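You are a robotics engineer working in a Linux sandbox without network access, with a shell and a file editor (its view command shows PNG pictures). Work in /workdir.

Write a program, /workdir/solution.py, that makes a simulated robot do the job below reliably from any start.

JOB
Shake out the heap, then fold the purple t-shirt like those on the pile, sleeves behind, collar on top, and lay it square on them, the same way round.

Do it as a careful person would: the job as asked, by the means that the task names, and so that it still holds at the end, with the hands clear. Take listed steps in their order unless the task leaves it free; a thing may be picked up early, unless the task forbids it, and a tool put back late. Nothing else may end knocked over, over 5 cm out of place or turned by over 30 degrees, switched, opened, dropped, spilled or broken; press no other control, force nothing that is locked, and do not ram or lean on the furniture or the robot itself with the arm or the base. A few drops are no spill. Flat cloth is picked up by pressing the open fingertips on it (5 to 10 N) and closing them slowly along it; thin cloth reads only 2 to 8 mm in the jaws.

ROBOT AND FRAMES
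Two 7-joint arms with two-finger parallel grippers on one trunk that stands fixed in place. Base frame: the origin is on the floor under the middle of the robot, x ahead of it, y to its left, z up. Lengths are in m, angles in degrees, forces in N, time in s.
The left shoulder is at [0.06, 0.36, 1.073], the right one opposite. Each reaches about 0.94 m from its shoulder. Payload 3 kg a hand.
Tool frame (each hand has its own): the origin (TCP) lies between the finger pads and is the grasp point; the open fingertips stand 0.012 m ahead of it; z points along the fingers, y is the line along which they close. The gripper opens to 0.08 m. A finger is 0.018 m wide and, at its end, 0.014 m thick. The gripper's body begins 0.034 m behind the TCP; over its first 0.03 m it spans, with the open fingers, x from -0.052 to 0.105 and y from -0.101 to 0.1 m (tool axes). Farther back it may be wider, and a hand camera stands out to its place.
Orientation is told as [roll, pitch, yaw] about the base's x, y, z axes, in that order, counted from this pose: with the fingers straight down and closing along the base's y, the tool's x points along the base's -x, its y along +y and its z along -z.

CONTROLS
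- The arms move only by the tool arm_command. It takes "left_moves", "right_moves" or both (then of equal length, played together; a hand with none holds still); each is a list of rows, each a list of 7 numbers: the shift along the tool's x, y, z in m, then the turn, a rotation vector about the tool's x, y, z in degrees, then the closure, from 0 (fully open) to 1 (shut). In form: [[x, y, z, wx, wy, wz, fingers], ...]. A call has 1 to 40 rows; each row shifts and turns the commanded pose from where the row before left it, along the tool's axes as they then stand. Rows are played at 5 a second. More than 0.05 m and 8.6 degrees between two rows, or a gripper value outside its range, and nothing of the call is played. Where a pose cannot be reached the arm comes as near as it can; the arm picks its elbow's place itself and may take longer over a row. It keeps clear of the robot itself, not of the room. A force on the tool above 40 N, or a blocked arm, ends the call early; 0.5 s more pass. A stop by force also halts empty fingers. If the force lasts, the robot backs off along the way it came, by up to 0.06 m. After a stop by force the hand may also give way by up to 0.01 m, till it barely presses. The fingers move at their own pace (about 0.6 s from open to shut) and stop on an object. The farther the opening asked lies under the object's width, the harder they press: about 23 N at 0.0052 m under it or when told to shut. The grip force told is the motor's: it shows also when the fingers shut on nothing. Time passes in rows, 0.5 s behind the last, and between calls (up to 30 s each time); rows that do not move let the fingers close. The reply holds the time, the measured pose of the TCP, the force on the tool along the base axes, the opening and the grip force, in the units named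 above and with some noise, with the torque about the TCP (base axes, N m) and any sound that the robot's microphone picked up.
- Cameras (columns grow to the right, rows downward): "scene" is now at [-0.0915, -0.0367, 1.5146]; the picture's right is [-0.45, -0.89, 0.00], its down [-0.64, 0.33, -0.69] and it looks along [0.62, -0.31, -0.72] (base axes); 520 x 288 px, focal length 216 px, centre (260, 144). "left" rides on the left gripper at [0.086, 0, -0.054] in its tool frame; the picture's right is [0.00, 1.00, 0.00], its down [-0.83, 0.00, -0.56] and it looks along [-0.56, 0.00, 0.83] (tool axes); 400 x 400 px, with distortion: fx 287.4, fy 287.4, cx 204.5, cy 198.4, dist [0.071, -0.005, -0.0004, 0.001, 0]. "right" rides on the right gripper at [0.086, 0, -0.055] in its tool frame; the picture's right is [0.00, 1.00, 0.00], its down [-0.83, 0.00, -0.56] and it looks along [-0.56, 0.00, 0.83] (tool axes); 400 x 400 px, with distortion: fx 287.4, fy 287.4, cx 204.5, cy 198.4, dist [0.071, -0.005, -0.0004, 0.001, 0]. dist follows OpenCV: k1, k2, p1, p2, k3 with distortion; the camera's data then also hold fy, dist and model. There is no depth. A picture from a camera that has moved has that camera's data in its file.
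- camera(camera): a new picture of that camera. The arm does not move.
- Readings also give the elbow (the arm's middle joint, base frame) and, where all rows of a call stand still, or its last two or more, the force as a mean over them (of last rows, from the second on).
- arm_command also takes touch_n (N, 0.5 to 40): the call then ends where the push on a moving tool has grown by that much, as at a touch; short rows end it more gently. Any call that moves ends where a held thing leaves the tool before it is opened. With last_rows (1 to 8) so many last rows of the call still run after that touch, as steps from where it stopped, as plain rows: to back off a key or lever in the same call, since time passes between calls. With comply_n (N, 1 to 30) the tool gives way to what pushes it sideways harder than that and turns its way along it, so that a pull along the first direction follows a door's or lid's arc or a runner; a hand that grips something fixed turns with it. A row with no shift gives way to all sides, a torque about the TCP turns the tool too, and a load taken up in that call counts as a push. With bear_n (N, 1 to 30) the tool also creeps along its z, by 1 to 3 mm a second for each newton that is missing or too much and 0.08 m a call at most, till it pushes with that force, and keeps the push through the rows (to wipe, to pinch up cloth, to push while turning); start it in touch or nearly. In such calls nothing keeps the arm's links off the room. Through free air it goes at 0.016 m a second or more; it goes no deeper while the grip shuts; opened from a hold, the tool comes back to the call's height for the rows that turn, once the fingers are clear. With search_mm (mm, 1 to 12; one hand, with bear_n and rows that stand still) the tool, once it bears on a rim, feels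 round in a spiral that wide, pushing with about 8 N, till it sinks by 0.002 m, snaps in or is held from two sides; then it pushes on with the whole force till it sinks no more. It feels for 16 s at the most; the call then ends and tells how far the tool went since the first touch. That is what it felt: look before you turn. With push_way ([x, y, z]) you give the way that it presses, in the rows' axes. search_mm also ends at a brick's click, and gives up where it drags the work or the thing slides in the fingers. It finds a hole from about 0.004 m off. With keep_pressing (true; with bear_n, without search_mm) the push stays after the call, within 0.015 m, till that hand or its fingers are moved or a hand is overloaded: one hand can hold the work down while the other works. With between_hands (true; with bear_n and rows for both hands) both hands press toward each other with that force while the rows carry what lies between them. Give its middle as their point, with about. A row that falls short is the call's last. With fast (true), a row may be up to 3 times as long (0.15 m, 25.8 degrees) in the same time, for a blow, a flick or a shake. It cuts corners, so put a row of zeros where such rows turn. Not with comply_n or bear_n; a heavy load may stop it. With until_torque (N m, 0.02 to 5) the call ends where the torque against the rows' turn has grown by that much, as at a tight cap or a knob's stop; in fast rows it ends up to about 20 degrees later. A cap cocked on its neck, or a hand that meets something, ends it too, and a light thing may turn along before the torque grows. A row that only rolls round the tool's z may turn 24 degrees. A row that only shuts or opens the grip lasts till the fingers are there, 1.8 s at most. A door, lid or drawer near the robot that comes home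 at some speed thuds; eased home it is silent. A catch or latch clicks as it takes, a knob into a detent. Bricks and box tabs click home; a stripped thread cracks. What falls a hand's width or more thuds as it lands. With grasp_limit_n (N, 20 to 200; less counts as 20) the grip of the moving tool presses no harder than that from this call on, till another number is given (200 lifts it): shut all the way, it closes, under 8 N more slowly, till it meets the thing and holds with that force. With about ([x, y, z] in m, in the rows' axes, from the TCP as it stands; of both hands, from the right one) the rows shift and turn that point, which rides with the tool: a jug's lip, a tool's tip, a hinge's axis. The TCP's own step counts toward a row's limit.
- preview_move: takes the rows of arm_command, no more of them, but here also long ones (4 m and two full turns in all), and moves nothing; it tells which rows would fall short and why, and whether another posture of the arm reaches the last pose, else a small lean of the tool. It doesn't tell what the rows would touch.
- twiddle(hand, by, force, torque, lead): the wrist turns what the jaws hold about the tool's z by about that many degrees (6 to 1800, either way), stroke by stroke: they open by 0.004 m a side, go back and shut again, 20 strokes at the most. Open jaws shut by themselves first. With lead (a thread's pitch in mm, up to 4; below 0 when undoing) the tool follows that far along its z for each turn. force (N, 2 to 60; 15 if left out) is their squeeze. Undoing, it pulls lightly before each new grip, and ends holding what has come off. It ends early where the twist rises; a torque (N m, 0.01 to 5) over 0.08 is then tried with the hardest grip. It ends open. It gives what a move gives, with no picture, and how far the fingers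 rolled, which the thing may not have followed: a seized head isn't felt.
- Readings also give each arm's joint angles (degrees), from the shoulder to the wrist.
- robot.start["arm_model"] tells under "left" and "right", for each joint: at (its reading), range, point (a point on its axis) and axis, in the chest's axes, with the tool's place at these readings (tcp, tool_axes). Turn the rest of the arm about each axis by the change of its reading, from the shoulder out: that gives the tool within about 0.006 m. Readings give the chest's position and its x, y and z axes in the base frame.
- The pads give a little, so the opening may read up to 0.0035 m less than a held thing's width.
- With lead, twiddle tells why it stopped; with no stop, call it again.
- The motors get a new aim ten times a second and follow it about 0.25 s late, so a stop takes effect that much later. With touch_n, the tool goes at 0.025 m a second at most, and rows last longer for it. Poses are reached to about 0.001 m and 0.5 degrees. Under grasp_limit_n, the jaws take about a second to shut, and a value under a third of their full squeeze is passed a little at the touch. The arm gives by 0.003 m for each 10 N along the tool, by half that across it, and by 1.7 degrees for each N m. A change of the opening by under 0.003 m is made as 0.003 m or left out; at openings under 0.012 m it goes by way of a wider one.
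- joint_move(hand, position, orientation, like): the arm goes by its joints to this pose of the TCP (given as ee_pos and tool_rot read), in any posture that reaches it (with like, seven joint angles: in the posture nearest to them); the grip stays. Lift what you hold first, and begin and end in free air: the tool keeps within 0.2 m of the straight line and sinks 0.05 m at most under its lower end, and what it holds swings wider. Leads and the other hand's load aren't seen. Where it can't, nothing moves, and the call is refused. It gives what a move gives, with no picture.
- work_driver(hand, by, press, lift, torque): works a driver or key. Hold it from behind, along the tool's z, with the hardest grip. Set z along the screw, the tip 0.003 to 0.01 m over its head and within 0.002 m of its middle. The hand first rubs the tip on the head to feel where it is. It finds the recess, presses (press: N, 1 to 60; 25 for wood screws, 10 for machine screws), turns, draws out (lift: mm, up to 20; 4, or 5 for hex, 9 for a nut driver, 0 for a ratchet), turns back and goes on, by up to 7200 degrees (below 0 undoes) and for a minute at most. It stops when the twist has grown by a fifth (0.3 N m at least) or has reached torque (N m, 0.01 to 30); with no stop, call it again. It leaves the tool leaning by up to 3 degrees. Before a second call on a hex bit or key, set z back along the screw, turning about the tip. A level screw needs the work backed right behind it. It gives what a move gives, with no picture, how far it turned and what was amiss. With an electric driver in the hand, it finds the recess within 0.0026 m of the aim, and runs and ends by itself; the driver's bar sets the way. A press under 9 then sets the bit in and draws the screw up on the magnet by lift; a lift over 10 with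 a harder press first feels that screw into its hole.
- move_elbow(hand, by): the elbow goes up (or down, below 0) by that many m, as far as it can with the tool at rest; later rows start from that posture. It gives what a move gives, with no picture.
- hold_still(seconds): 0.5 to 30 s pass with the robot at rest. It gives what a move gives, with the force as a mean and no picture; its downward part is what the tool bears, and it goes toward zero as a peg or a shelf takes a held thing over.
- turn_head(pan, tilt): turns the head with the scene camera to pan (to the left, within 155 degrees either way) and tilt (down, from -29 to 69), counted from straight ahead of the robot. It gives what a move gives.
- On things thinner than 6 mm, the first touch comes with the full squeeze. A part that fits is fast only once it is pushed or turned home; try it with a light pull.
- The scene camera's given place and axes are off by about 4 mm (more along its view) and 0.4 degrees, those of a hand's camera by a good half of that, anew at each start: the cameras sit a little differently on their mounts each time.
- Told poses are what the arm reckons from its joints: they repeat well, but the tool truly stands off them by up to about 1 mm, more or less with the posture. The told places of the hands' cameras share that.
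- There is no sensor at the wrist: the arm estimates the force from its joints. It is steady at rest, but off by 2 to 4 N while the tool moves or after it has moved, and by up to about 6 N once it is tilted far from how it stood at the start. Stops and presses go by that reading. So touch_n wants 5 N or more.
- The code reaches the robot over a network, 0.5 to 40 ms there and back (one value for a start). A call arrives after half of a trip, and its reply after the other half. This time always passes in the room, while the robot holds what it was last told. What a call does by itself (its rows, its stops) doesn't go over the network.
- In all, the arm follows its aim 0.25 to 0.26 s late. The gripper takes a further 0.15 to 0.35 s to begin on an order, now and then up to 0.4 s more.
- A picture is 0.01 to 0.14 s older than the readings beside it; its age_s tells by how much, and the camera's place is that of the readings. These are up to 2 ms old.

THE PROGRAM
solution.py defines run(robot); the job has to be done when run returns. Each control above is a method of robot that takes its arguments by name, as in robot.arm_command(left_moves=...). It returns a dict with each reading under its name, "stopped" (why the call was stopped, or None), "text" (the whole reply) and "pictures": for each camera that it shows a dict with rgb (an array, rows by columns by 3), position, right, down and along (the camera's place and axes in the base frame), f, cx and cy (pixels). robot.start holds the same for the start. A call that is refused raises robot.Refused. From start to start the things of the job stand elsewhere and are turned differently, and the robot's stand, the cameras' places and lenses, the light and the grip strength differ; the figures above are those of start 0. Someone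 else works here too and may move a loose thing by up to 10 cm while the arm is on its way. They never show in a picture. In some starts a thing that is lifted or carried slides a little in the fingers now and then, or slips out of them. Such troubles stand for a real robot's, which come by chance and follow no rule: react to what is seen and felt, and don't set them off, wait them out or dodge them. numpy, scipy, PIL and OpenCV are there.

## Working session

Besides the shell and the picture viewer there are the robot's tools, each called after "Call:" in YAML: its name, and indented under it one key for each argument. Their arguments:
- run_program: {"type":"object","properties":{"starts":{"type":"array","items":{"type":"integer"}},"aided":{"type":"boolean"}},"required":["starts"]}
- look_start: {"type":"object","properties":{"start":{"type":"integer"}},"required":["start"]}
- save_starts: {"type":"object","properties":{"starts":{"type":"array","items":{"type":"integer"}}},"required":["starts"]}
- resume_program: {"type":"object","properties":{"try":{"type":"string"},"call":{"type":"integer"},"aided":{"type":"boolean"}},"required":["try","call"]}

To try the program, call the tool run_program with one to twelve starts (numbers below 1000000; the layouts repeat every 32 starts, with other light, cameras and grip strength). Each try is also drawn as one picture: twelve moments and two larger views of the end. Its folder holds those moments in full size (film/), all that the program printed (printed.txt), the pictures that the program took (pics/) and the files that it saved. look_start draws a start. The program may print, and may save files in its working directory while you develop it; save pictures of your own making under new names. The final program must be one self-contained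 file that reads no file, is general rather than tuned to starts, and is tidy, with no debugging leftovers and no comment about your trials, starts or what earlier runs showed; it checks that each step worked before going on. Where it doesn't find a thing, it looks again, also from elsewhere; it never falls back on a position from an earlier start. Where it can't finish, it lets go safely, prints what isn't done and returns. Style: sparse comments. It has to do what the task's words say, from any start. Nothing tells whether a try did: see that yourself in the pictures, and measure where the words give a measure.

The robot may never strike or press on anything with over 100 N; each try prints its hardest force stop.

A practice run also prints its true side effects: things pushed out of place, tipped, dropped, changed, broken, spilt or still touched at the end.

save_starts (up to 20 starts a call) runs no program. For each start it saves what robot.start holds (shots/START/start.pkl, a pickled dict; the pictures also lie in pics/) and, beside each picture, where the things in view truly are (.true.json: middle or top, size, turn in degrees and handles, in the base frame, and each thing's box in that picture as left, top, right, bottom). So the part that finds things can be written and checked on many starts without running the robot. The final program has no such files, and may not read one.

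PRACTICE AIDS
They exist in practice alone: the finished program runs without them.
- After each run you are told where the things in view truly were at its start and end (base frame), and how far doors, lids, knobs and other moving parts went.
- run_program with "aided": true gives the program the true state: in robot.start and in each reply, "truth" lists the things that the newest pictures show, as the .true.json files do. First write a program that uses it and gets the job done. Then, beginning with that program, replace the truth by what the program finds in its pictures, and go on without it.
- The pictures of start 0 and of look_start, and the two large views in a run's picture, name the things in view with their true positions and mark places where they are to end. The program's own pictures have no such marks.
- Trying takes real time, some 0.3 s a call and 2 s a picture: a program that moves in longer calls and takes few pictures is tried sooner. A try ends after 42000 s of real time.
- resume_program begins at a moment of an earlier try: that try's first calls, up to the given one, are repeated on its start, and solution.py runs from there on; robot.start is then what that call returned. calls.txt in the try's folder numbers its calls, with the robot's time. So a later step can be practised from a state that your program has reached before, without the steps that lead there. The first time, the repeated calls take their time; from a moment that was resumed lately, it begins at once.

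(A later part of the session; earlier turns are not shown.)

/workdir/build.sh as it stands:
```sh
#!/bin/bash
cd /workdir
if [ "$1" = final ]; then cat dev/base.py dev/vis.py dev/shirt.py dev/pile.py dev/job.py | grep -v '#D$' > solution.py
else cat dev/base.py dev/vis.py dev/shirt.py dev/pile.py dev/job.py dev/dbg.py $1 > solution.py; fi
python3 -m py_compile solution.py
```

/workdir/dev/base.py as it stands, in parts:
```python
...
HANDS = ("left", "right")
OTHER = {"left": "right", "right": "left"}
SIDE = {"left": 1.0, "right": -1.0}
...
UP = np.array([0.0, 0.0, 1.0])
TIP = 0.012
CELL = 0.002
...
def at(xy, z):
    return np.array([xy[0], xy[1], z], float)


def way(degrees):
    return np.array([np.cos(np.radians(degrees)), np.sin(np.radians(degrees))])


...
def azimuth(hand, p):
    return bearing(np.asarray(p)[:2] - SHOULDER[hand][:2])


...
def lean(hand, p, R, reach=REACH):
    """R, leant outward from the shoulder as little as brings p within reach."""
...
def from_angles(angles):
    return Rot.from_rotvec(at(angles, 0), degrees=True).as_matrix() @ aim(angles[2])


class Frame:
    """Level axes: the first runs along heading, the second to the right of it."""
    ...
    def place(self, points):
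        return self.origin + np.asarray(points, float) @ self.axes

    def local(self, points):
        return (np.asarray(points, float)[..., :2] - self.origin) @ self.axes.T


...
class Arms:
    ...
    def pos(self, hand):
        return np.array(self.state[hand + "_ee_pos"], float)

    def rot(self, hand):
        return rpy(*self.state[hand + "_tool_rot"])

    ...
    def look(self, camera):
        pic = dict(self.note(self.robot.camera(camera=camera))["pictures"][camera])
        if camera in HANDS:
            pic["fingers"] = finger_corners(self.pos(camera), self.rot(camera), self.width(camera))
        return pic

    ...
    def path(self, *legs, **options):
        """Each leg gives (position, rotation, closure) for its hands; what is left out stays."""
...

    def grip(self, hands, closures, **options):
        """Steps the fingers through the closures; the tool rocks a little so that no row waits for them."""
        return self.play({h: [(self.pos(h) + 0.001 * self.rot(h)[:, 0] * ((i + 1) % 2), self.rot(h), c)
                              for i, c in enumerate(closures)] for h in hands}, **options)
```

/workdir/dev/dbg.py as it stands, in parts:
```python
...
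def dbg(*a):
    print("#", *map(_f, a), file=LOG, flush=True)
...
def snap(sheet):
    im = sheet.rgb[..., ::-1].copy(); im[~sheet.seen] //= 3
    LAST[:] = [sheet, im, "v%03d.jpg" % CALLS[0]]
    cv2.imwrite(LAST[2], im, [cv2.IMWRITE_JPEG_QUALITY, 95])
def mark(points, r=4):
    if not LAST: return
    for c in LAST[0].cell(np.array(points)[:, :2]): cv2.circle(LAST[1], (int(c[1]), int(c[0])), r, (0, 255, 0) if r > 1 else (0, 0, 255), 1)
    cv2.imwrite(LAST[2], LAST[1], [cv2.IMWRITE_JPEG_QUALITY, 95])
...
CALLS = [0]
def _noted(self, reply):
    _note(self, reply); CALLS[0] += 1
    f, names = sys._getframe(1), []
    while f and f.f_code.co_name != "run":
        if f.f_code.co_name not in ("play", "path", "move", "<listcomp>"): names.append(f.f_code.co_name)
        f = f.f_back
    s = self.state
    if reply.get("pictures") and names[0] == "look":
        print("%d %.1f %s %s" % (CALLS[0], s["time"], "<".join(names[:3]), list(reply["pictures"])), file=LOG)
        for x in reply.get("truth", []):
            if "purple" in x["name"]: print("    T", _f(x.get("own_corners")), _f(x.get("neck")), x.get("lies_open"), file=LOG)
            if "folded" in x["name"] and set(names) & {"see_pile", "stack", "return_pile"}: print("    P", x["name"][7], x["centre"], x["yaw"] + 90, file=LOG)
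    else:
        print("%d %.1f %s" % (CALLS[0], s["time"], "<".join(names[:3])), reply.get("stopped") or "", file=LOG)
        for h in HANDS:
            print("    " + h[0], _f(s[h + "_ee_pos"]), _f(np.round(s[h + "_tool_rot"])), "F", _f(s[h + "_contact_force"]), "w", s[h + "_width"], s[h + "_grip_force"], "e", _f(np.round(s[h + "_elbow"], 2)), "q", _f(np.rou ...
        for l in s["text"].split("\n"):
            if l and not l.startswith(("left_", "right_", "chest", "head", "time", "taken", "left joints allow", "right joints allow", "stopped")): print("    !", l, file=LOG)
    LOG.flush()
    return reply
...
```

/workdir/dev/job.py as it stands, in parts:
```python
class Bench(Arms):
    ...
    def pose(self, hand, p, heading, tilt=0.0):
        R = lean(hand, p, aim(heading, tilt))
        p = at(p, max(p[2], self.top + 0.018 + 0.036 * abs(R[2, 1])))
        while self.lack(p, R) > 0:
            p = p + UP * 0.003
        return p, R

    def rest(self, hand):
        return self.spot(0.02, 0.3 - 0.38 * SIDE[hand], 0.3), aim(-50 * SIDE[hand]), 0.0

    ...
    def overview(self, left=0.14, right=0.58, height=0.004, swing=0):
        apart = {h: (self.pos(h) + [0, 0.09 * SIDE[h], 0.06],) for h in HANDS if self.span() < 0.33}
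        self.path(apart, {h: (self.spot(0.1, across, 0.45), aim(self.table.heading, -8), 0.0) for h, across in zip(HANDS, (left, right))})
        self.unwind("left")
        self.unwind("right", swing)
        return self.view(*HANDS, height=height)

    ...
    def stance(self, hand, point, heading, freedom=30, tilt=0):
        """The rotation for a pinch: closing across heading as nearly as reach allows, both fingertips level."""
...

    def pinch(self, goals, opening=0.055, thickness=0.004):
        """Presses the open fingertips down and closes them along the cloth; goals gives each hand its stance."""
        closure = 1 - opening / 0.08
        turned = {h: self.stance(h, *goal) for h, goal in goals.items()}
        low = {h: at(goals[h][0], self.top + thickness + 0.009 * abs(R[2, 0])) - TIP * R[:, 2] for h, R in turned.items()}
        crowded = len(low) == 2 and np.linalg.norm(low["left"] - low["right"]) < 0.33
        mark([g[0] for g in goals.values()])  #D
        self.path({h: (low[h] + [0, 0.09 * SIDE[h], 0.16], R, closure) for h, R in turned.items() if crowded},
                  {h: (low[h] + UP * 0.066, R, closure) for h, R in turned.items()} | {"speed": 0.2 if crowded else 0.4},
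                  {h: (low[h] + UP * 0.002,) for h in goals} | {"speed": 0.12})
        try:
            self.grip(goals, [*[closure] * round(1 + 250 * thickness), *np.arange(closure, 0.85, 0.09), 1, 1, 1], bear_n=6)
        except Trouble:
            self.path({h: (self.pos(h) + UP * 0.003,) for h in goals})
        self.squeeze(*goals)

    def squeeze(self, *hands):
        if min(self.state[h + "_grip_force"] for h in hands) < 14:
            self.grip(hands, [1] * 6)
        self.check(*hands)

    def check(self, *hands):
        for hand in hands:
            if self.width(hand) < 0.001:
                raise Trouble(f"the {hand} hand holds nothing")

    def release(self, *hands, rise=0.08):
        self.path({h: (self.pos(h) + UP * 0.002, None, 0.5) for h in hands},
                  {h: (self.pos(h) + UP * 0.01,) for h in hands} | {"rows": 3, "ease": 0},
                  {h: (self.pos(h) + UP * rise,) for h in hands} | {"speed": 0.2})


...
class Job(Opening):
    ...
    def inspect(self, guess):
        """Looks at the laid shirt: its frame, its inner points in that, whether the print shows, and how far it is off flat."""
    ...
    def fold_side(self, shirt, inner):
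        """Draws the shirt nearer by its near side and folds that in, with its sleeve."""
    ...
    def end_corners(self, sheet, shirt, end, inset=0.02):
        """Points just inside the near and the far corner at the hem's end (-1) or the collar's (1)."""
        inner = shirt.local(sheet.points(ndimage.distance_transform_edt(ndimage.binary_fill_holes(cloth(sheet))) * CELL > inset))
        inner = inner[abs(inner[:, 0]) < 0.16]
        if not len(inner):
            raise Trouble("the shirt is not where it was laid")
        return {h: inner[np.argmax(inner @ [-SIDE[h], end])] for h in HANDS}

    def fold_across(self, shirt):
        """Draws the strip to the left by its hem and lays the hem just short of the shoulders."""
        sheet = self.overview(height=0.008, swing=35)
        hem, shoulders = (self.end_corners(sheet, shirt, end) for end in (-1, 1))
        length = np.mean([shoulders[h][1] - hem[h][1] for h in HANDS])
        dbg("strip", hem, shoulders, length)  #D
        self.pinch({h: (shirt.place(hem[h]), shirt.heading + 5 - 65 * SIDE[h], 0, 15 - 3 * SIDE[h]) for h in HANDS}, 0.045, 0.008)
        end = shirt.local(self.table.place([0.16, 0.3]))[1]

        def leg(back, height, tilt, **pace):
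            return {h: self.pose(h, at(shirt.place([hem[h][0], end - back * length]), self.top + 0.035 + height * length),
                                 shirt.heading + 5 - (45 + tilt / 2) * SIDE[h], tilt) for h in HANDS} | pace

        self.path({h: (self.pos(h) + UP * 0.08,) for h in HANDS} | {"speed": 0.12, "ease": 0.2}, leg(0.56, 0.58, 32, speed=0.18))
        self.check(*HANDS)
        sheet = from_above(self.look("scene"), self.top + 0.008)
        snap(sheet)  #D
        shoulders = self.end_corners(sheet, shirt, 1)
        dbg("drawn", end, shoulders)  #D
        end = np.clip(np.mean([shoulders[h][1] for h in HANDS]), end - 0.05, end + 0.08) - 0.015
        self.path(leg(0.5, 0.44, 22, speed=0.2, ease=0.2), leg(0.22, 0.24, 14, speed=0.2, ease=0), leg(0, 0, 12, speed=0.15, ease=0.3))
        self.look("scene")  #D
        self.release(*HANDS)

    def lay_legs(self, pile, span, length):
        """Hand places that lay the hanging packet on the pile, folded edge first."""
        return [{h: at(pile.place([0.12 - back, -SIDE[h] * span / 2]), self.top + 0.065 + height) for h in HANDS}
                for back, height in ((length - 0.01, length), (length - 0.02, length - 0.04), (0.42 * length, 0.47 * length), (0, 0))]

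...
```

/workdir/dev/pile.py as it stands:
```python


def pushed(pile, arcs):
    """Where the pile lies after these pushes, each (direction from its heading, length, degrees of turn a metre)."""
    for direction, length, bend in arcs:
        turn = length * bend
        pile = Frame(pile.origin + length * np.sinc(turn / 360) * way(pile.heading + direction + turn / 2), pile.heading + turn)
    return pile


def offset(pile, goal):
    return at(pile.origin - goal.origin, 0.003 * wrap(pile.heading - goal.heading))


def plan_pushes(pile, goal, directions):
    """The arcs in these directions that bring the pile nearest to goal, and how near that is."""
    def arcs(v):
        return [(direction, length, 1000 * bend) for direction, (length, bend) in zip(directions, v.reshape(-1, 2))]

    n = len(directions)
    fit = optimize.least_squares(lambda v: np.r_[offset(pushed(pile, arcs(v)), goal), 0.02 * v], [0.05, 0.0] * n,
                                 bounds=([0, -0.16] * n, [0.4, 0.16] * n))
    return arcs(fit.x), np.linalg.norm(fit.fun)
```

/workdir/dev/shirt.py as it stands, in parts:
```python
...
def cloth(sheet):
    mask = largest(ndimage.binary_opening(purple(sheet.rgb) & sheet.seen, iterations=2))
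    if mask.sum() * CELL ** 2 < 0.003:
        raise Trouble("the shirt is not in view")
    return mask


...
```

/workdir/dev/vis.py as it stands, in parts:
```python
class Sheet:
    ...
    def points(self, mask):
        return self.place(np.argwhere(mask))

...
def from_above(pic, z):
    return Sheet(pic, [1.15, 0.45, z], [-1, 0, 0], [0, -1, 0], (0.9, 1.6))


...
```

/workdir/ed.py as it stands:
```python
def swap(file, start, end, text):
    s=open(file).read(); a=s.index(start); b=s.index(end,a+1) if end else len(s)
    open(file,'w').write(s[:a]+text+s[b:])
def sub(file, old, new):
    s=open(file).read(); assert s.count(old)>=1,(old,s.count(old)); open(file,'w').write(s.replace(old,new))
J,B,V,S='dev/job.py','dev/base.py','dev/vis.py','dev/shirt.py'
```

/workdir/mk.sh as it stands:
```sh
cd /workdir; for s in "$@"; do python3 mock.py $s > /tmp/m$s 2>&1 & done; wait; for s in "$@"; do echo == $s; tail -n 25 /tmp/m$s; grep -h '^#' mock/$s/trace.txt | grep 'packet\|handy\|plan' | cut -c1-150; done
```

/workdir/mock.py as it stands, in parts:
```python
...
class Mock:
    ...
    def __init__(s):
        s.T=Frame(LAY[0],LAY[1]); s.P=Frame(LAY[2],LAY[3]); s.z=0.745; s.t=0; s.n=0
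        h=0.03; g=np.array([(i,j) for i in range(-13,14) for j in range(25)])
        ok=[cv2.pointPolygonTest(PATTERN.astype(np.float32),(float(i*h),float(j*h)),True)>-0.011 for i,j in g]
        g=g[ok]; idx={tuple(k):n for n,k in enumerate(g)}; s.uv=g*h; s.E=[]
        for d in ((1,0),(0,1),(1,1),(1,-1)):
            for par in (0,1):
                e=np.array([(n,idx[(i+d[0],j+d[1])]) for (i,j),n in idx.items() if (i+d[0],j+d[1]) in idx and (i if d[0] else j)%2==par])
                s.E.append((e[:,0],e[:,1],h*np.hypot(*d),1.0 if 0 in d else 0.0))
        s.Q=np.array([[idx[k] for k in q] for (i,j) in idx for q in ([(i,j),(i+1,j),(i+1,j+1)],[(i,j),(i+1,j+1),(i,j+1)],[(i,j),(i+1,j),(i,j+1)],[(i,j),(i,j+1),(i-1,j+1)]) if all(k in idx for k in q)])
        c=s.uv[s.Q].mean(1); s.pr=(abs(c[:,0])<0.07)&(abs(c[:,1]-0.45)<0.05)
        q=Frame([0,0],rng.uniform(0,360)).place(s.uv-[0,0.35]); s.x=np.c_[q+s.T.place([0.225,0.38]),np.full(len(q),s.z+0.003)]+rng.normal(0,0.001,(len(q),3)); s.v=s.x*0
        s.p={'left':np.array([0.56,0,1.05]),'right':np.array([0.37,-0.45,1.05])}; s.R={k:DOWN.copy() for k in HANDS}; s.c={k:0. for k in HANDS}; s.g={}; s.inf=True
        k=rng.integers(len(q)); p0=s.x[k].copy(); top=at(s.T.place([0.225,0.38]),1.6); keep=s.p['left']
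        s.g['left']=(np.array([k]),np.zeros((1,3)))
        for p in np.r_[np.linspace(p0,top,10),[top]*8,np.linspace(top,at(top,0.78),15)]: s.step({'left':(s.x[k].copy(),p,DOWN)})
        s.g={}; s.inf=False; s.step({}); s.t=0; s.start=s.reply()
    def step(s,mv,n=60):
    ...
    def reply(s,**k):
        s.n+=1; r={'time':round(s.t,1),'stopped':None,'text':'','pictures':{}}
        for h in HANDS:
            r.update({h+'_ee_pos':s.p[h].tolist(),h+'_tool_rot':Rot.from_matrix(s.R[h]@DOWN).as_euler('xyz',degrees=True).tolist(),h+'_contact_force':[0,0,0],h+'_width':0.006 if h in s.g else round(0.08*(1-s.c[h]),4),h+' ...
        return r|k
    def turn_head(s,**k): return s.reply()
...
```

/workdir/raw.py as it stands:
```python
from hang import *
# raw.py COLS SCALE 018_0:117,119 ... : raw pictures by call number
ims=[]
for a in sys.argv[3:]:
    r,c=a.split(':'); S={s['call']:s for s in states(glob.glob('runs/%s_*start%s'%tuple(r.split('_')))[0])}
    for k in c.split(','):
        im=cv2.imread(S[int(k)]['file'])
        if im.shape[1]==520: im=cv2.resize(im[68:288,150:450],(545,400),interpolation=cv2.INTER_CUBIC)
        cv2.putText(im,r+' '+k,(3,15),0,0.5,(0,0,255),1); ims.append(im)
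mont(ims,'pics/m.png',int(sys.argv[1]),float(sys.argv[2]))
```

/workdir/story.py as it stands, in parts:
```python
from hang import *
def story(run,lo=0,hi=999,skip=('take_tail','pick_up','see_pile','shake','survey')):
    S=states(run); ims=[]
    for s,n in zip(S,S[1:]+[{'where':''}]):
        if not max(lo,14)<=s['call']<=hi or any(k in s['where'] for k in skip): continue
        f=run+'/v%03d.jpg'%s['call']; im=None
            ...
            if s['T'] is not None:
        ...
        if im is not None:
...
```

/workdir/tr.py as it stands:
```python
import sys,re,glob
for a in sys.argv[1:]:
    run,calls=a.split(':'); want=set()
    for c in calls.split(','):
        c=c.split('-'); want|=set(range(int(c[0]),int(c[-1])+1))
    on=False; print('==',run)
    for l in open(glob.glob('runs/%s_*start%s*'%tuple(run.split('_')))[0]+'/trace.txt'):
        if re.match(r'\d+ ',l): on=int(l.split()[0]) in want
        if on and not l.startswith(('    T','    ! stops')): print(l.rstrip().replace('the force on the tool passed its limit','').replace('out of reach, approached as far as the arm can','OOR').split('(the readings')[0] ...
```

View /workdir/pics/m.png

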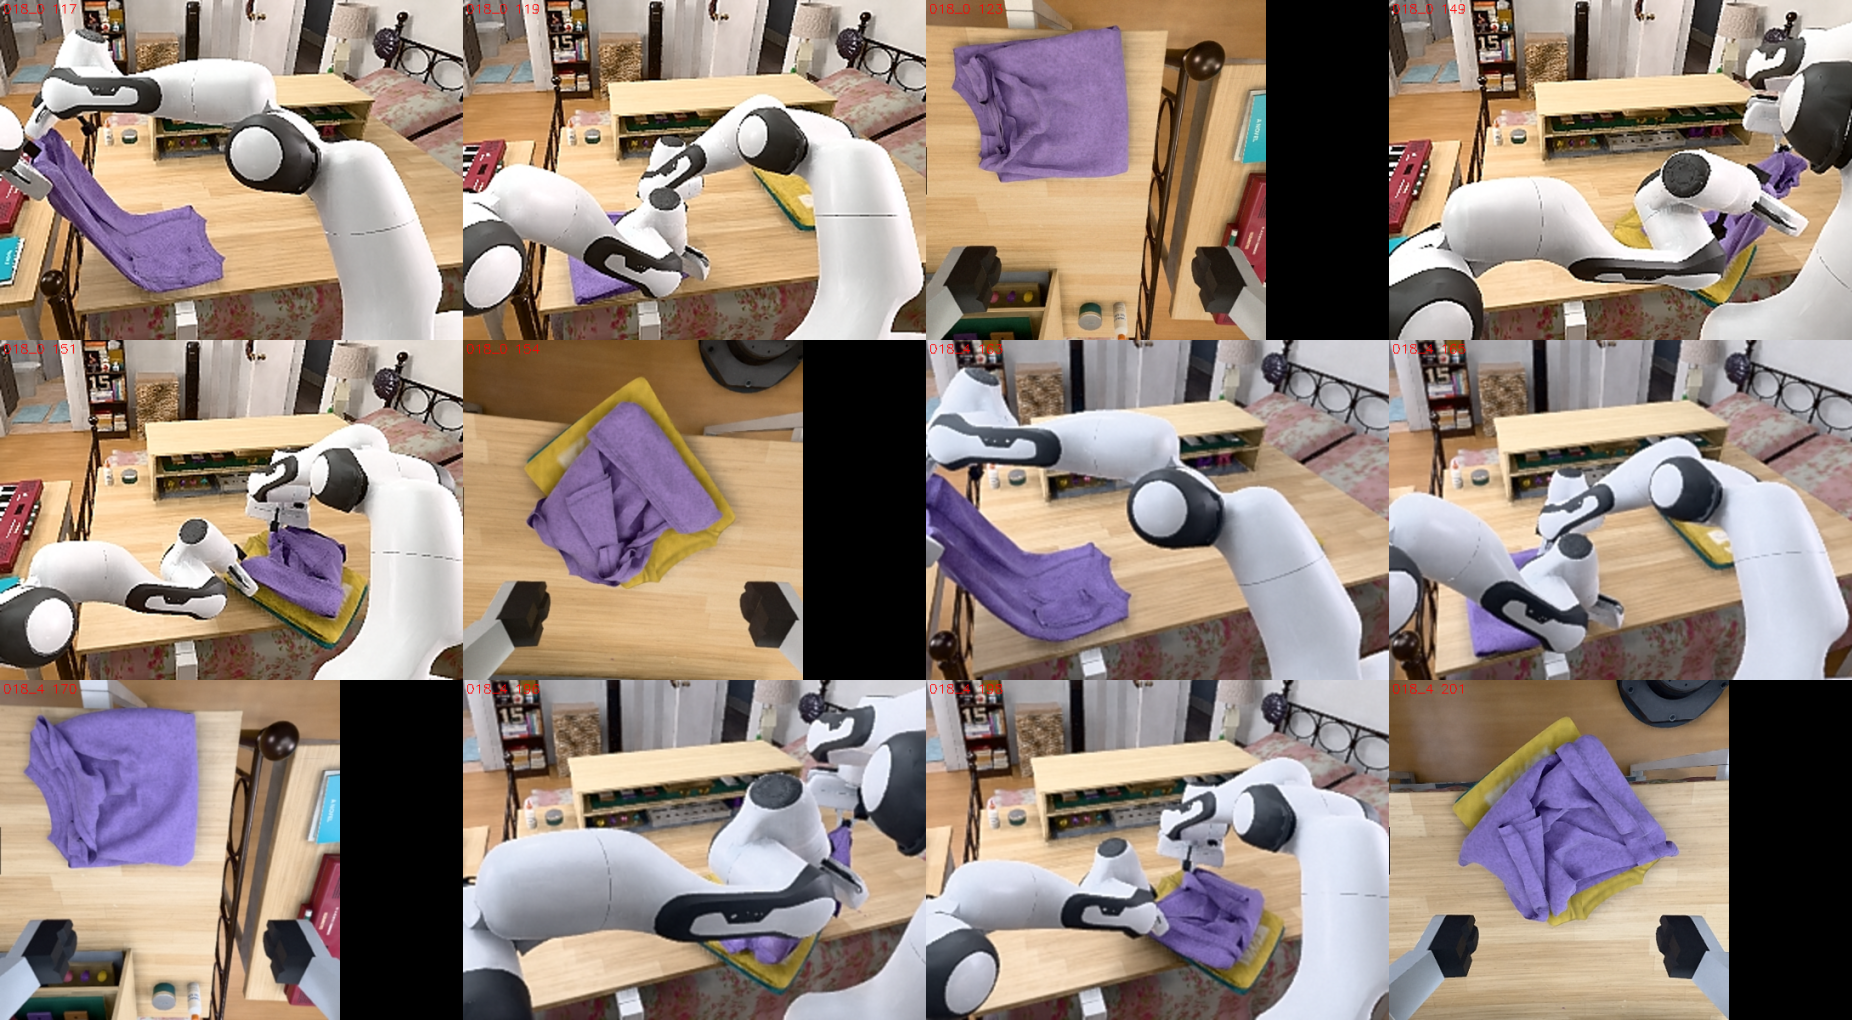

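View /workdir/pics/m1.png

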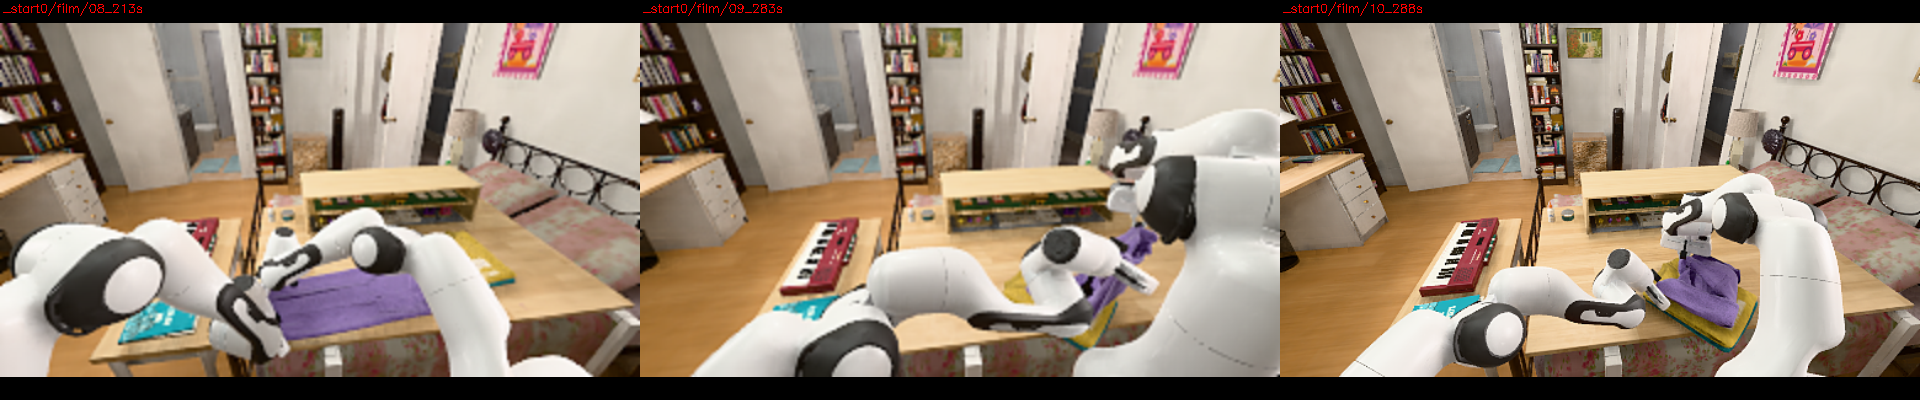

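```bash
cd /workdir && which gcc cc g++ clang; python3 -c "import numba" ; cat > /tmp/e.py <<'EOF'
from ed import *
swap(J,"    def pinch(self","    def squeeze",'''    def pinch(self, goals, opening=0.055, thickness=0.004, bank=0, force=6):
        """Presses the open fingertips down and closes them along the cloth; goals gives each hand its stance.

        With bank, the outer fingers run lower, on the table, and so gather the lower layers of an edge too."""
        closure, dip = 1 - opening / 0.08, np.sin(np.radians(bank))
        turned = {h: self.stance(h, *goal) for h, goal in goals.items()}
        for h in goals if bank else ():
            outer = np.sign(turned[h][:2, 1] @ (goals[h][0] - goals[OTHER[h]][0]))
            turned[h] = turned[h] @ Rot.from_euler("x", bank * outer, degrees=True).as_matrix()
        height = max(thickness, 0.002 + dip * (opening / 2 + 0.014))
        low = {h: at(goals[h][0], self.top + height + 0.009 * abs(R[2, 0])) - TIP * R[:, 2] for h, R in turned.items()}
        crowded = len(low) == 2 and np.linalg.norm(low["left"] - low["right"]) < 0.33
        mark([g[0] for g in goals.values()])  #D
        self.path({h: (low[h] + [0, 0.09 * SIDE[h], 0.16], R, closure) for h, R in turned.items() if crowded},
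                  {h: (low[h] + UP * 0.066, R, closure) for h, R in turned.items()} | {"speed": 0.2 if crowded else 0.4},
                  {h: (low[h] + UP * 0.002,) for h in goals} | {"speed": 0.12})
        try:
            self.grip(goals, [*[closure] * round(1 + 250 * thickness), *np.arange(closure, 0.85, 0.09), 1, 1, 1], 0.03 * dip, bear_n=force)
        except Trouble:
            self.path({h: (self.pos(h) + UP * 0.003,) for h in goals})
        self.squeeze(*goals)

''')
swap(B,"    def grip(self",None,'''    def grip(self, hands, closures, sink=0.0, **options):
        """Steps the fingers through the closures; the tool rocks a little so that no row waits for them."""
        return self.play({h: [(self.pos(h) + 0.001 * self.rot(h)[:, 0] * ((i + 1) % 2) - UP * sink * (c - closures[0]), self.rot(h), c)
                              for i, c in enumerate(closures)] for h in hands}, **options)
''')
sub(J,'''    def rest(self, hand):''','''    def reaching(self, hand, p, heading, tilt):
        """A pose with the wrist drawn back toward its own shoulder, out of the other arm's way."""
        return p, lean(hand, p, from_angles(at(tilt * way(azimuth(hand, p) - 90), heading)))

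    def rest(self, hand):''')
sub('dev/dbg.py','''print("%d %.1f %s" % (CALLS[0], s["time"], "<".join(names[:3])), reply''','''print("%d %.1f %s" % (CALLS[0], s["time"], "<".join(names[:3])), time.strftime("%H:%M:%S"), reply''')
swap(J,"    def fold_across","    def lay_legs",'''    def fold_across(self, shirt, bank=8):
        """Draws the strip to the left by its hem and lays the hem on the shoulders."""
        sheet = self.overview(height=0.008, swing=35)
        hem, shoulders = (self.end_corners(sheet, shirt, end, 0.018) for end in (-1, 1))
        length = np.mean([shoulders[h][1] - hem[h][1] for h in HANDS])
        dbg("strip", hem, shoulders, length)  #D
        self.pinch({h: (shirt.place(hem[h]), shirt.heading + 2 - 72 * SIDE[h], 0, 15 - 3 * SIDE[h]) for h in HANDS}, 0.06, 0.006, bank)
        end = shirt.local(self.table.place([0.16, 0.3]))[1]

        def leg(back, height, tilt, **pace):
            return {h: self.pose(h, at(shirt.place([-SIDE[h] * (self.span() / 2 + 0.003), end - back * length]), self.top + 0.035 + height * length),
                                 shirt.heading + 2 - 67 * SIDE[h], tilt) for h in HANDS} | pace

        self.path({h: (self.pos(h) + UP * 0.08,) for h in HANDS} | {"speed": 0.12, "ease": 0.2}, leg(0.56, 0.58, 32, speed=0.18))
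        self.check(*HANDS)
        sheet = from_above(self.look("scene"), self.top + 0.008)
        snap(sheet)  #D
        shoulders = self.end_corners(sheet, shirt, 1)
        dbg("drawn", end, shoulders)  #D
        end = np.clip(np.mean([shoulders[h][1] for h in HANDS]), end - 0.05, end + 0.08) - 0.015
        self.path(leg(0.5, 0.44, 26, speed=0.2, ease=0.2), leg(0.22, 0.24, 22, speed=0.2, ease=0), leg(0, 0, 20, speed=0.15, ease=0.3))
        self.release(*HANDS)

''')
EOF
python3 - < /tmp/e.py && cat > dev/x4.py <<'EOF'


def setup(robot):
    job = Job(robot)
    job.top, job.table = 0.7487, Frame([0.4569, 0.1022], -2.5)
    job.home, job.size = Frame([0.6746, -0.6748], 9.7), np.array([0.3449, 0.2737])
    job.pile, job.ledge, job.topped = Frame([0.6941, -0.829], 3.4), dict.fromkeys((-90, 0, 90, 180), 0.0), False
    job.hem_line = max(0.035, job.table.local([0.7, 0.12])[1])
    play = job.play
    def soft(*a, **k):
        try: return play(*a, **k)
        except Trouble as e: print(CALLS[0], e)
    job.play = soft
    job.check = lambda *h: None
    return job


def run(robot):
    job = setup(robot)
    shirt, inner, printed, error = job.inspect(Frame([0.749, 0.0771], -0.1))
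    first = "truth" in job.state
    shirt = job.fold_side(shirt, inner)
    job.fold_across(shirt, 7 if first else 14)
    sheet = job.overview(0.12, 0.5, 0.012, 35)
    if first:
        c = job.end_corners(sheet, shirt, -1, 0.018)
        job.pinch({h: (shirt.place(c[h]), shirt.heading + 2 - 72 * SIDE[h], 0, 15 - 3 * SIDE[h]) for h in HANDS}, 0.06, 0.011, 12)
        span = job.span() + 0.004
        def leg(xy, z, facing, tilt, **pace):
            return {h: job.reaching(h, at(xy + SIDE[h] * span / 2 * way(facing + 90), job.top + z), facing - 88 - 72 * SIDE[h], tilt) for h in HANDS} | pace
        m = (job.pos("left") + job.pos("right"))[:2] / 2
        F = shirt.heading + 90
        job.path({h: (job.pos(h) + UP * 0.06,) for h in HANDS} | {"speed": 0.12, "ease": 0.2}, leg(m + [0, -0.07], 0.22, F, 28, speed=0.15, ease=0.2))
        job.look("scene")
        job.path(leg(m + [0, -0.2], 0.39, F, 28, speed=0.15), leg(np.array([0.64, -0.16]), 0.4, 45, 20, speed=0.15, spin=40, ease=0.2), leg(np.array([0.7, -0.14]), 0.4, 0, 10, speed=0.15, spin=40), {"rows": 3})
        job.look("scene")
        job.path(leg(np.array([0.88, -0.14]), 0.39, 0, 10, speed=0.15), leg(np.array([0.83, -0.14]), 0.33, 0, 10, speed=0.15, ease=0.2),
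                 leg(np.array([0.68, -0.14]), 0.17, 0, 10, speed=0.15, ease=0), leg(np.array([0.52, -0.14]), 0.035, 0, 5, speed=0.15, ease=0.3))
        job.look("scene")
        job.release(*HANDS)
        job.overview(0.12, 0.5, 0.012)
    else:
        for v, bank, opening, inset, force in ((0.26, 12, 0.07, 0.022, 6), (0.19, 20, 0.07, 0.022, 6), (0.12, 5, 0.08, 0.028, 10)):
            inner = shirt.local(sheet.points(ndimage.distance_transform_edt(cloth(sheet)) * CELL > inset))
            row = inner[abs(inner[:, 1] - v) < 0.004, 0]
            job.pinch({h: (shirt.place([u, v]), shirt.heading - 80 * SIDE[h], 0, 18) for h, u in zip(HANDS, (row.min(), row.max()))}, opening, 0.012, bank, force)
            job.path({h: (job.pos(h) + UP * 0.1,) for h in HANDS} | {"speed": 0.12}, {"rows": 2})
            job.look("left"); job.look("right")
            job.path({h: (job.pos(h) - UP * 0.095,) for h in HANDS} | {"speed": 0.12})
            job.release(*HANDS)
            sheet = job.overview(0.12, 0.5, 0.012, 35)
EOF
./build.sh dev/x4.py && bash mk.sh 0
```

```text
== 0
Traceback (most recent call last):
  File "/workdir/mock.py", line 101, in <module>
    m=Mock(); run(m); print('end',m.t,_f(m.P),LAY[2:],_f(m.P.local(m.x).min(0)),_f(m.P.local(m.x).max(0)))
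              ~~~^^^
  File "<string>", line 1075, in run
  File "<string>", line 874, in fold_side
ValueError: zero-size array to reduction operation maximum which has no identity
which: no gcc in (/usr/local/sbin:/usr/local/bin:/usr/sbin:/usr/bin:/sbin:/bin)
which: no cc in (/usr/local/sbin:/usr/local/bin:/usr/sbin:/usr/bin:/sbin:/bin)
which: no g++ in (/usr/local/sbin:/usr/local/bin:/usr/sbin:/usr/bin:/sbin:/bin)
which: no clang in (/usr/local/sbin:/usr/local/bin:/usr/sbin:/usr/bin:/sbin:/bin)
Traceback (most recent call last):
  File "<string>", line 1, in <module>
    import numba
ModuleNotFoundError: No module named 'numba'
```

```bash
cd /workdir && python3 - <<'EOF'
from ed import *
sub('mock.py',"s.g={}; s.inf=False; s.step({})","""if os.environ.get('FLAT'):
            x,y,hd,tx,ty,th,s.z=eval(os.environ['FLAT']); s.T=Frame([tx,ty],th); s.P=Frame([0.7,-0.83],3); uv=s.uv.copy(); uv[:,0]=np.minimum(uv[:,0],0.276-uv[:,0])
            s.x=np.c_[Frame([x,y],hd).place(uv),np.full(len(uv),s.z+0.003)]; s.v=s.x*0
        s.g={}; s.inf=False; s.step({})""")
sub('mock.py',"        return r|k","        if seed%2: r['truth']=[]\n        return r|k")
EOF
FLAT=0.749,0.06,-1,0.4569,0.1022,-2.5,0.7487 bash mk.sh 0 1
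```

```text
== 0
end 80.90000000000056 Frame([0.7,-0.83],3.0) ((0.709, -0.791), -4) [-0.2123,-0.844] [0.1242,-0.5515]
== 1
end 59.800000000000324 Frame([0.7,-0.83],3.0) ((0.737, -0.573), 4) [-0.1711,-0.8518] [0.153,-0.5288]
```

Call:
resume_program:
  try: "012_start2"
  call: 108
  aided: true

```text
start 2: the program ran to its end; ended at 252 s after 36 calls; force stops 0; side effects: tee pile was pushed out of place; picture: runs/020_start2/film.png
truly, at the start (base frame, m): purple t-shirt middle [0.673, -0.313, 0.793], its own corners (two of the hem, then the upper outer ends) [[0.789, -0.321, 0.751], [0.729, -0.298, 0.751], [0.678, -0.182, 0.76], [0.727, -0.258, 0.751]], the middle of its top edge [0.602, -0.284, 0.773], 13% lying open; folded yellow t-shirt middle [0.682, -0.672, 0.779], turned -81.0 degrees; folded teal t-shirt middle [0.686, -0.673, 0.759], turned -84.0 degrees
truly, at the end (base frame, m): purple t-shirt middle [0.618, -0.136, 0.766], its own corners (two of the hem, then the upper outer ends) [[0.703, 0.002, 0.752], [0.742, -0.273, 0.763], [0.677, -0.135, 0.762], [0.714, -0.017, 0.763]], the middle of its top edge [0.765, -0.196, 0.752], 29% lying open
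truly, parts that move: high A sharp key turns from 0 (shut) to 5 (open) degrees: -0 at the start, -0 to -0 on the way, -0 at the end; high G sharp key turns from 0 (shut) to 5 (open) degrees: -0 at the start, -0 to -0 on the way, -0 at the end; top C key turns from 0 (shut) to 5 (open) degrees: -0 at the start, -0 to -0 on the way, -0 at the end; high F sharp key turns from 0 (shut) to 5 (open) degrees: -0 at the start, -0 to -0 on the way, -0 at the end
28 the left hand fell short
```

Call:
resume_program:
  try: "012_start2"
  call: 108
  aided: false

```text
start 2: the program ran to its end; ended at 277 s after 53 calls; force stops 1, the hardest at 49 N; side effects: tee pile was pushed out of place; picture: runs/021_start2/film.png
truly, at the start (base frame, m): purple t-shirt middle [0.673, -0.313, 0.793], its own corners (two of the hem, then the upper outer ends) [[0.789, -0.321, 0.751], [0.729, -0.298, 0.751], [0.678, -0.182, 0.76], [0.727, -0.258, 0.751]], the middle of its top edge [0.602, -0.284, 0.773], 13% lying open; folded yellow t-shirt middle [0.682, -0.672, 0.779], turned -81.0 degrees; folded teal t-shirt middle [0.686, -0.673, 0.759], turned -84.0 degrees
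truly, at the end (base frame, m): purple t-shirt middle [0.629, -0.155, 0.765], its own corners (two of the hem, then the upper outer ends) [[0.539, -0.279, 0.751], [0.699, -0.273, 0.753], [0.596, -0.181, 0.755], [0.567, -0.207, 0.762]], the middle of its top edge [0.646, -0.286, 0.752], 26% lying open
truly, parts that move: high A sharp key turns from 0 (shut) to 5 (open) degrees: -0 at the start, -0 to -0 on the way, -0 at the end; high G sharp key turns from 0 (shut) to 5 (open) degrees: -0 at the start, -0 to -0 on the way, -0 at the end; top C key turns from 0 (shut) to 5 (open) degrees: -0 at the start, -0 to -0 on the way, -0 at the end; high F sharp key turns from 0 (shut) to 5 (open) degrees: -0 at the start, -0 to -0 on the way, -0 at the end
44 stopped in row 12 (left hand): the force on the tool passed its limit at 49 N (the readings are from after the stop) (hand on the other arm); the commanded pose is now the measured one
```

```bash
cd /workdir; python3 tr.py 020_2:1,15-19,25-36 021_2:1,15-18,25-53 | sed 's/ e \[.*//' | grep -v 'look<' | awk '/^[0-9]/{keep=($0!~/unwind|overview|release/)||$1==1} /^==/{keep=1} keep' | cut -c1-150; python3 story.py 5 020_2 021_2; grep look runs/02[01]_start2/trace.txt | cut -d' ' -f1,4 | sed 's/runs.//;s/_start2.trace.txt//' | tr '\n' ' '
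```

```text
== 020_2
1 184.2 soft<overview<inspect 06:15:54
    l [0.551,-0.0416,1.199] [-0,8,-3] F [0.1,-0.4,0.1] w 0.0799 0.1
    r [0.5322,-0.4818,1.198] [0,8,-2] F [-0.3,-0.5,2.1] w 0.0799 0.0
15 213.3 soft<grip<pinch 06:19:07
    l [0.4735,0.0542,0.7656] [8,-12,-68] F [2.6,1.4,5] w 0.0034 31.2
    r [0.6912,0.0413,0.77] [7,-18,76] F [-0.5,0.1,7] w 0.0071 15.7
16 216.6 soft<fold_across 06:20:00
    l [0.486,0.1217,1.127] [-0,-31,-62] F [3.6,0.4,-1.2] w 0.0034 30.0
    r [0.7064,0.1337,1.125] [-0,-32,72] F [0.6,-0.4,-0.2] w 0.0068 14.7
# drawn 0.271 {left:[-0.0822,0.3152],right:[0.1582,0.3097]}
18 220.4 soft<fold_across 06:21:03
    l [0.4992,-0.2361,0.7855] [0,-20,-63] F [2.6,3.2,0.1] w 0.0034 30.7
    r [0.7237,-0.2255,0.7853] [-0,-20,71] F [-0.6,0.5,3.5] w 0.0068 15.0
25 233.2 soft<grip<squeeze 06:23:29
    l [0.5028,-0.0064,0.7691] [12,-12,-68] F [6.4,2.4,8.5] w 0.0044 30.9
    r [0.7573,-0.0086,0.7712] [12,-18,77] F [-3,-1.4,10.8] w 0.0082 13.6
26 235.5 soft 06:24:07
    l [0.5012,-0.0832,0.9647] [11,-25,-70] F [8.5,1.6,-0.8] w 0.0044 31.4
    r [0.7571,-0.0714,0.962] [-23,-16,80] F [-5.1,-1.7,-0.2] w 0.0068 10.2
27 235.5 look ['scene']
28 236.8 soft 06:24:29
    l [0.5019,-0.1283,1.026] [10,-26,-70] F [8.4,0.5,0.1] w 0.0044 31.3
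    r [0.757,-0.1357,1.05] [-24,-14,79] F [-4.9,-0.3,-1.2] w 0.0068 9.6
    ! left hand OOR: row 4 (row 4: the arm would meet the other arm; short by 0.033 m and 1.0 degrees)
29 236.8 look ['scene']
30 243.8 soft 06:26:18
    l [0.5184,-0.0155,0.7853] [5,2,-160] F [3.2,-4.6,0.4] w 0.0041 30.7
    r [0.5272,-0.2692,0.7862] [3,-6,-16] F [3.1,4,6.5] w 0.0048 30.8
31 243.8 look ['scene']
== 021_2
1 184.2 soft<overview<inspect 06:28:03
    l [0.551,-0.0416,1.199] [-0,8,-3] F [0.1,-0.4,0.1] w 0.0799 0.1
    r [0.5322,-0.4818,1.198] [0,8,-2] F [-0.3,-0.5,2.1] w 0.0799 0.0
15 212.4 soft<grip<pinch 06:31:05
    l [0.4666,0.0531,0.7668] [14,-12,-67] F [0.8,1.4,8.1] w 0.0034 31.0
    r [0.692,0.0433,0.77] [14,-18,76] F [-0.6,0,6.6] w 0.0075 12.6
16 214.1 soft<grip<squeeze 06:31:23
    l [0.4666,0.0531,0.7668] [14,-12,-67] F [0.7,1.5,8.3] w 0.0034 30.8
    r [0.692,0.0433,0.77] [14,-18,76] F [-0.6,0,6.6] w 0.0075 12.5
17 217.4 soft<fold_across 06:32:10
    l [0.4808,0.124,1.127] [-0,-32,-62] F [3.5,-0.1,-0.1] w 0.0034 31.0
    r [0.7122,0.1349,1.126] [0,-32,72] F [-0.9,-1.1,0.7] w 0.0071 11.6
# drawn 0.271 {left:[-0.0843,0.3171],right:[0.1582,0.3097]}
25 236.6 soft<grip<pinch 06:36:19
    l [0.508,-0.1946,0.7696] [12,-18,-78] F [2.9,0.3,6.6] w 0.0068 21.0
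    r [0.7485,-0.1896,0.7698] [12,-18,82] F [-2.4,-0.1,6] w 0.0088 27.0
26 238.6 soft 06:36:55
    l [0.5077,-0.1954,0.8652] [12,-18,-78] F [5.1,1.2,-1] w 0.0065 19.8
    r [0.748,-0.1899,0.8674] [12,-18,82] F [-2.5,-0.8,-0.7] w 0.0085 25.9
27 238.6 look ['left']
28 238.6 look ['right']
29 239.9 soft 06:37:25
    l [0.5074,-0.1949,0.7724] [12,-18,-78] F [3.1,2,3.1] w 0.0065 20.7
    r [0.7486,-0.1903,0.7739] [12,-18,82] F [-1.4,0.7,2.4] w 0.0085 26.2
34 249.0 soft<pinch 06:38:16
    l [0.4928,-0.1267,0.7836] [20,-18,-77] F [2.3,1.2,0.2] w 0.0717 0.0
    r [0.7707,-0.1207,0.783] [19,-19,82] F [-0.3,-0.7,0.9] w 0.0694 0.2
35 252.7 soft<grip<pinch 06:39:46
    l [0.4983,-0.1272,0.7699] [20,-18,-78] F [6.7,2.5,10.1] w 0.0041 31.1
    r [0.7669,-0.1179,0.7705] [19,-18,82] F [-6,-0.6,10.4] w 0.0065 19.4
36 254.6 soft 06:40:49
    l [0.4975,-0.1282,0.8671] [20,-18,-78] F [4.9,1.1,0] w 0.0041 31.2
    r [0.7656,-0.1177,0.866] [19,-18,83] F [-2.5,-0.4,-1.1] w 0.0041 31.1
37 254.6 look ['left']
38 254.6 look ['right']
39 256.0 soft 06:41:13
    l [0.4979,-0.1286,0.7739] [20,-18,-78] F [6.1,1.3,2.2] w 0.0041 30.5
    r [0.7678,-0.1174,0.775] [19,-18,83] F [-4.3,0.5,6.7] w 0.0044 31.1
44 264.2 soft<pinch 06:41:51 stopped in row 12 (left hand):  at 49 N 
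    l [0.5234,-0.0355,0.8375] [4,-21,-77] F [2.7,0.8,-1.7] w 0.0799 0.1
    r [0.5716,-0.0763,0.8393] [6,-20,85] F [1.9,-0.4,-1.5] w 0.0799 0.1
45 268.6 soft<grip<pinch 06:41:55
    l [0.5264,-0.0364,0.8164] [4,-21,-77] F [-0.1,12.3,0.4] w 0.0 24.5
    r [0.5727,-0.0746,0.8166] [5,-21,85] F [3,-12.9,1.9] w 0.0 24.3
46 270.5 soft 06:41:56
    l [0.5274,-0.0368,0.9159] [4,-21,-77] F [-2.6,14.3,0.4] w 0.0 24.2
    r [0.5734,-0.0742,0.9162] [5,-21,85] F [3.3,-14.9,-1.7] w 0.0 24.0
47 270.5 look ['left']
48 270.5 look ['right']
49 271.9 soft 06:41:58
    l [0.5263,-0.0366,0.8226] [4,-21,-77] F [-2,11.1,2] w 0.0 24.1
    r [0.5723,-0.0742,0.8214] [5,-21,85] F [2.1,-12.8,-0.3] w 0.0 24.6
020:3 ['left'] 020:4 ['right'] 020:12 ['left'] 020:13 ['right'] 020:17 ['scene'] 020:21 ['left'] 020:22 ['right'] 020:27 ['scene'] 020:29 ['scene'] 020:31 ['scene'] 020:35 ['left'] 020:36 ['right'] 021:3 ['left'] 021:4 ['right'] 021:12 ['left'] 021:13 ['right'] 021:18 ['scene'] 021:22 ['left'] 021:23 ['right'] 021:27 ['left'] 021:28 ['right'] 021:32 ['left'] 021:33 ['right'] 021:37 ['left'] 021:38 ['right'] 021:42 ['left'] 021:43 ['right'] 021:47 ['left'] 021:48 ['right'] 021:52 ['left'] 021:53 ['right'] 
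```

View /workdir/pics/m.png

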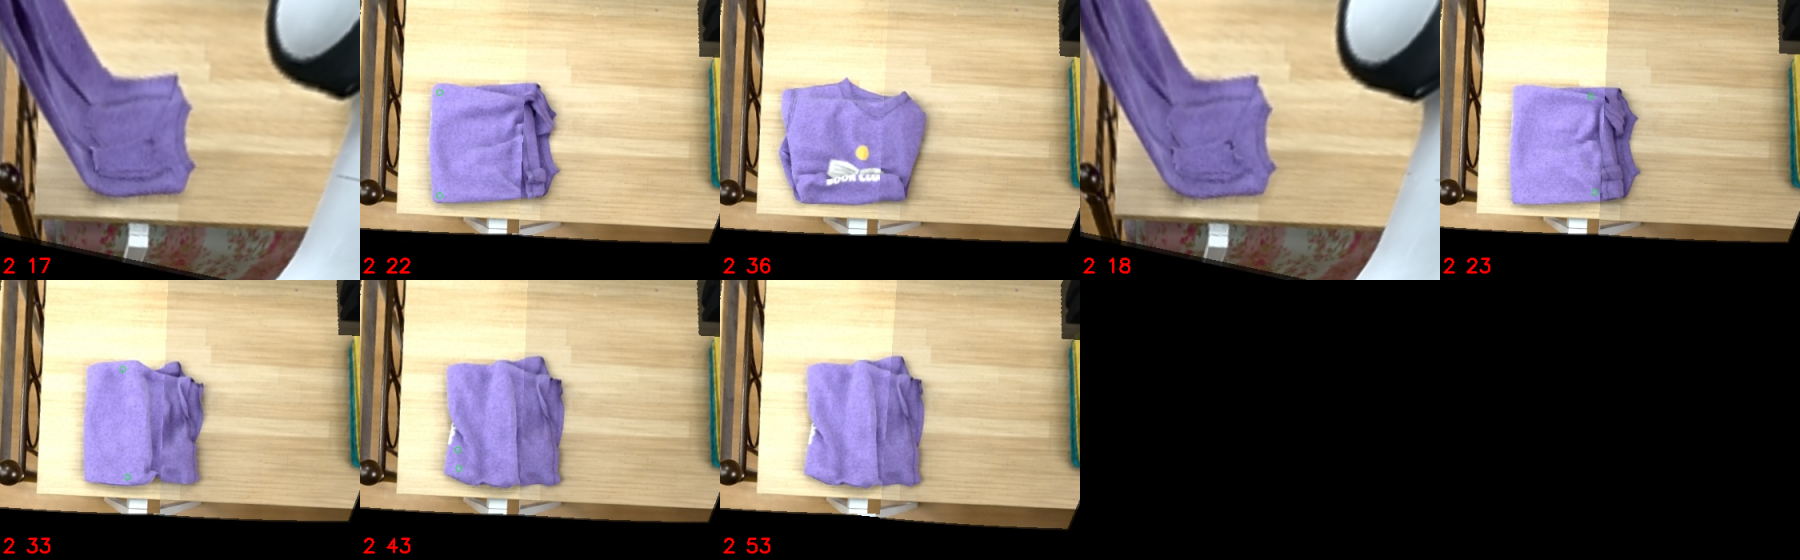

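```bash
cd /workdir && python3 raw.py 4 0.85 020_2:12,21,27,29,31,35,36 021_2:27,28,37,38 ; python3 - <<'EOF'
import cv2
im=cv2.imread('runs/020_start2/film.png'); print(im.shape)
a=cv2.imread('runs/020_start2/v036.jpg')[150:360,180:420]; b=cv2.imread('runs/020_start2/v022.jpg')[150:360,180:420]; c=cv2.imread('runs/020_start2/v013.jpg')[150:360,170:530]
import numpy as np
cv2.imwrite('pics/m1.png',cv2.resize(np.hstack([c,b,a]),None,fx=2,fy=2,interpolation=cv2.INTER_CUBIC))
EOF
```

```text
(1000, 1280, 3)
```

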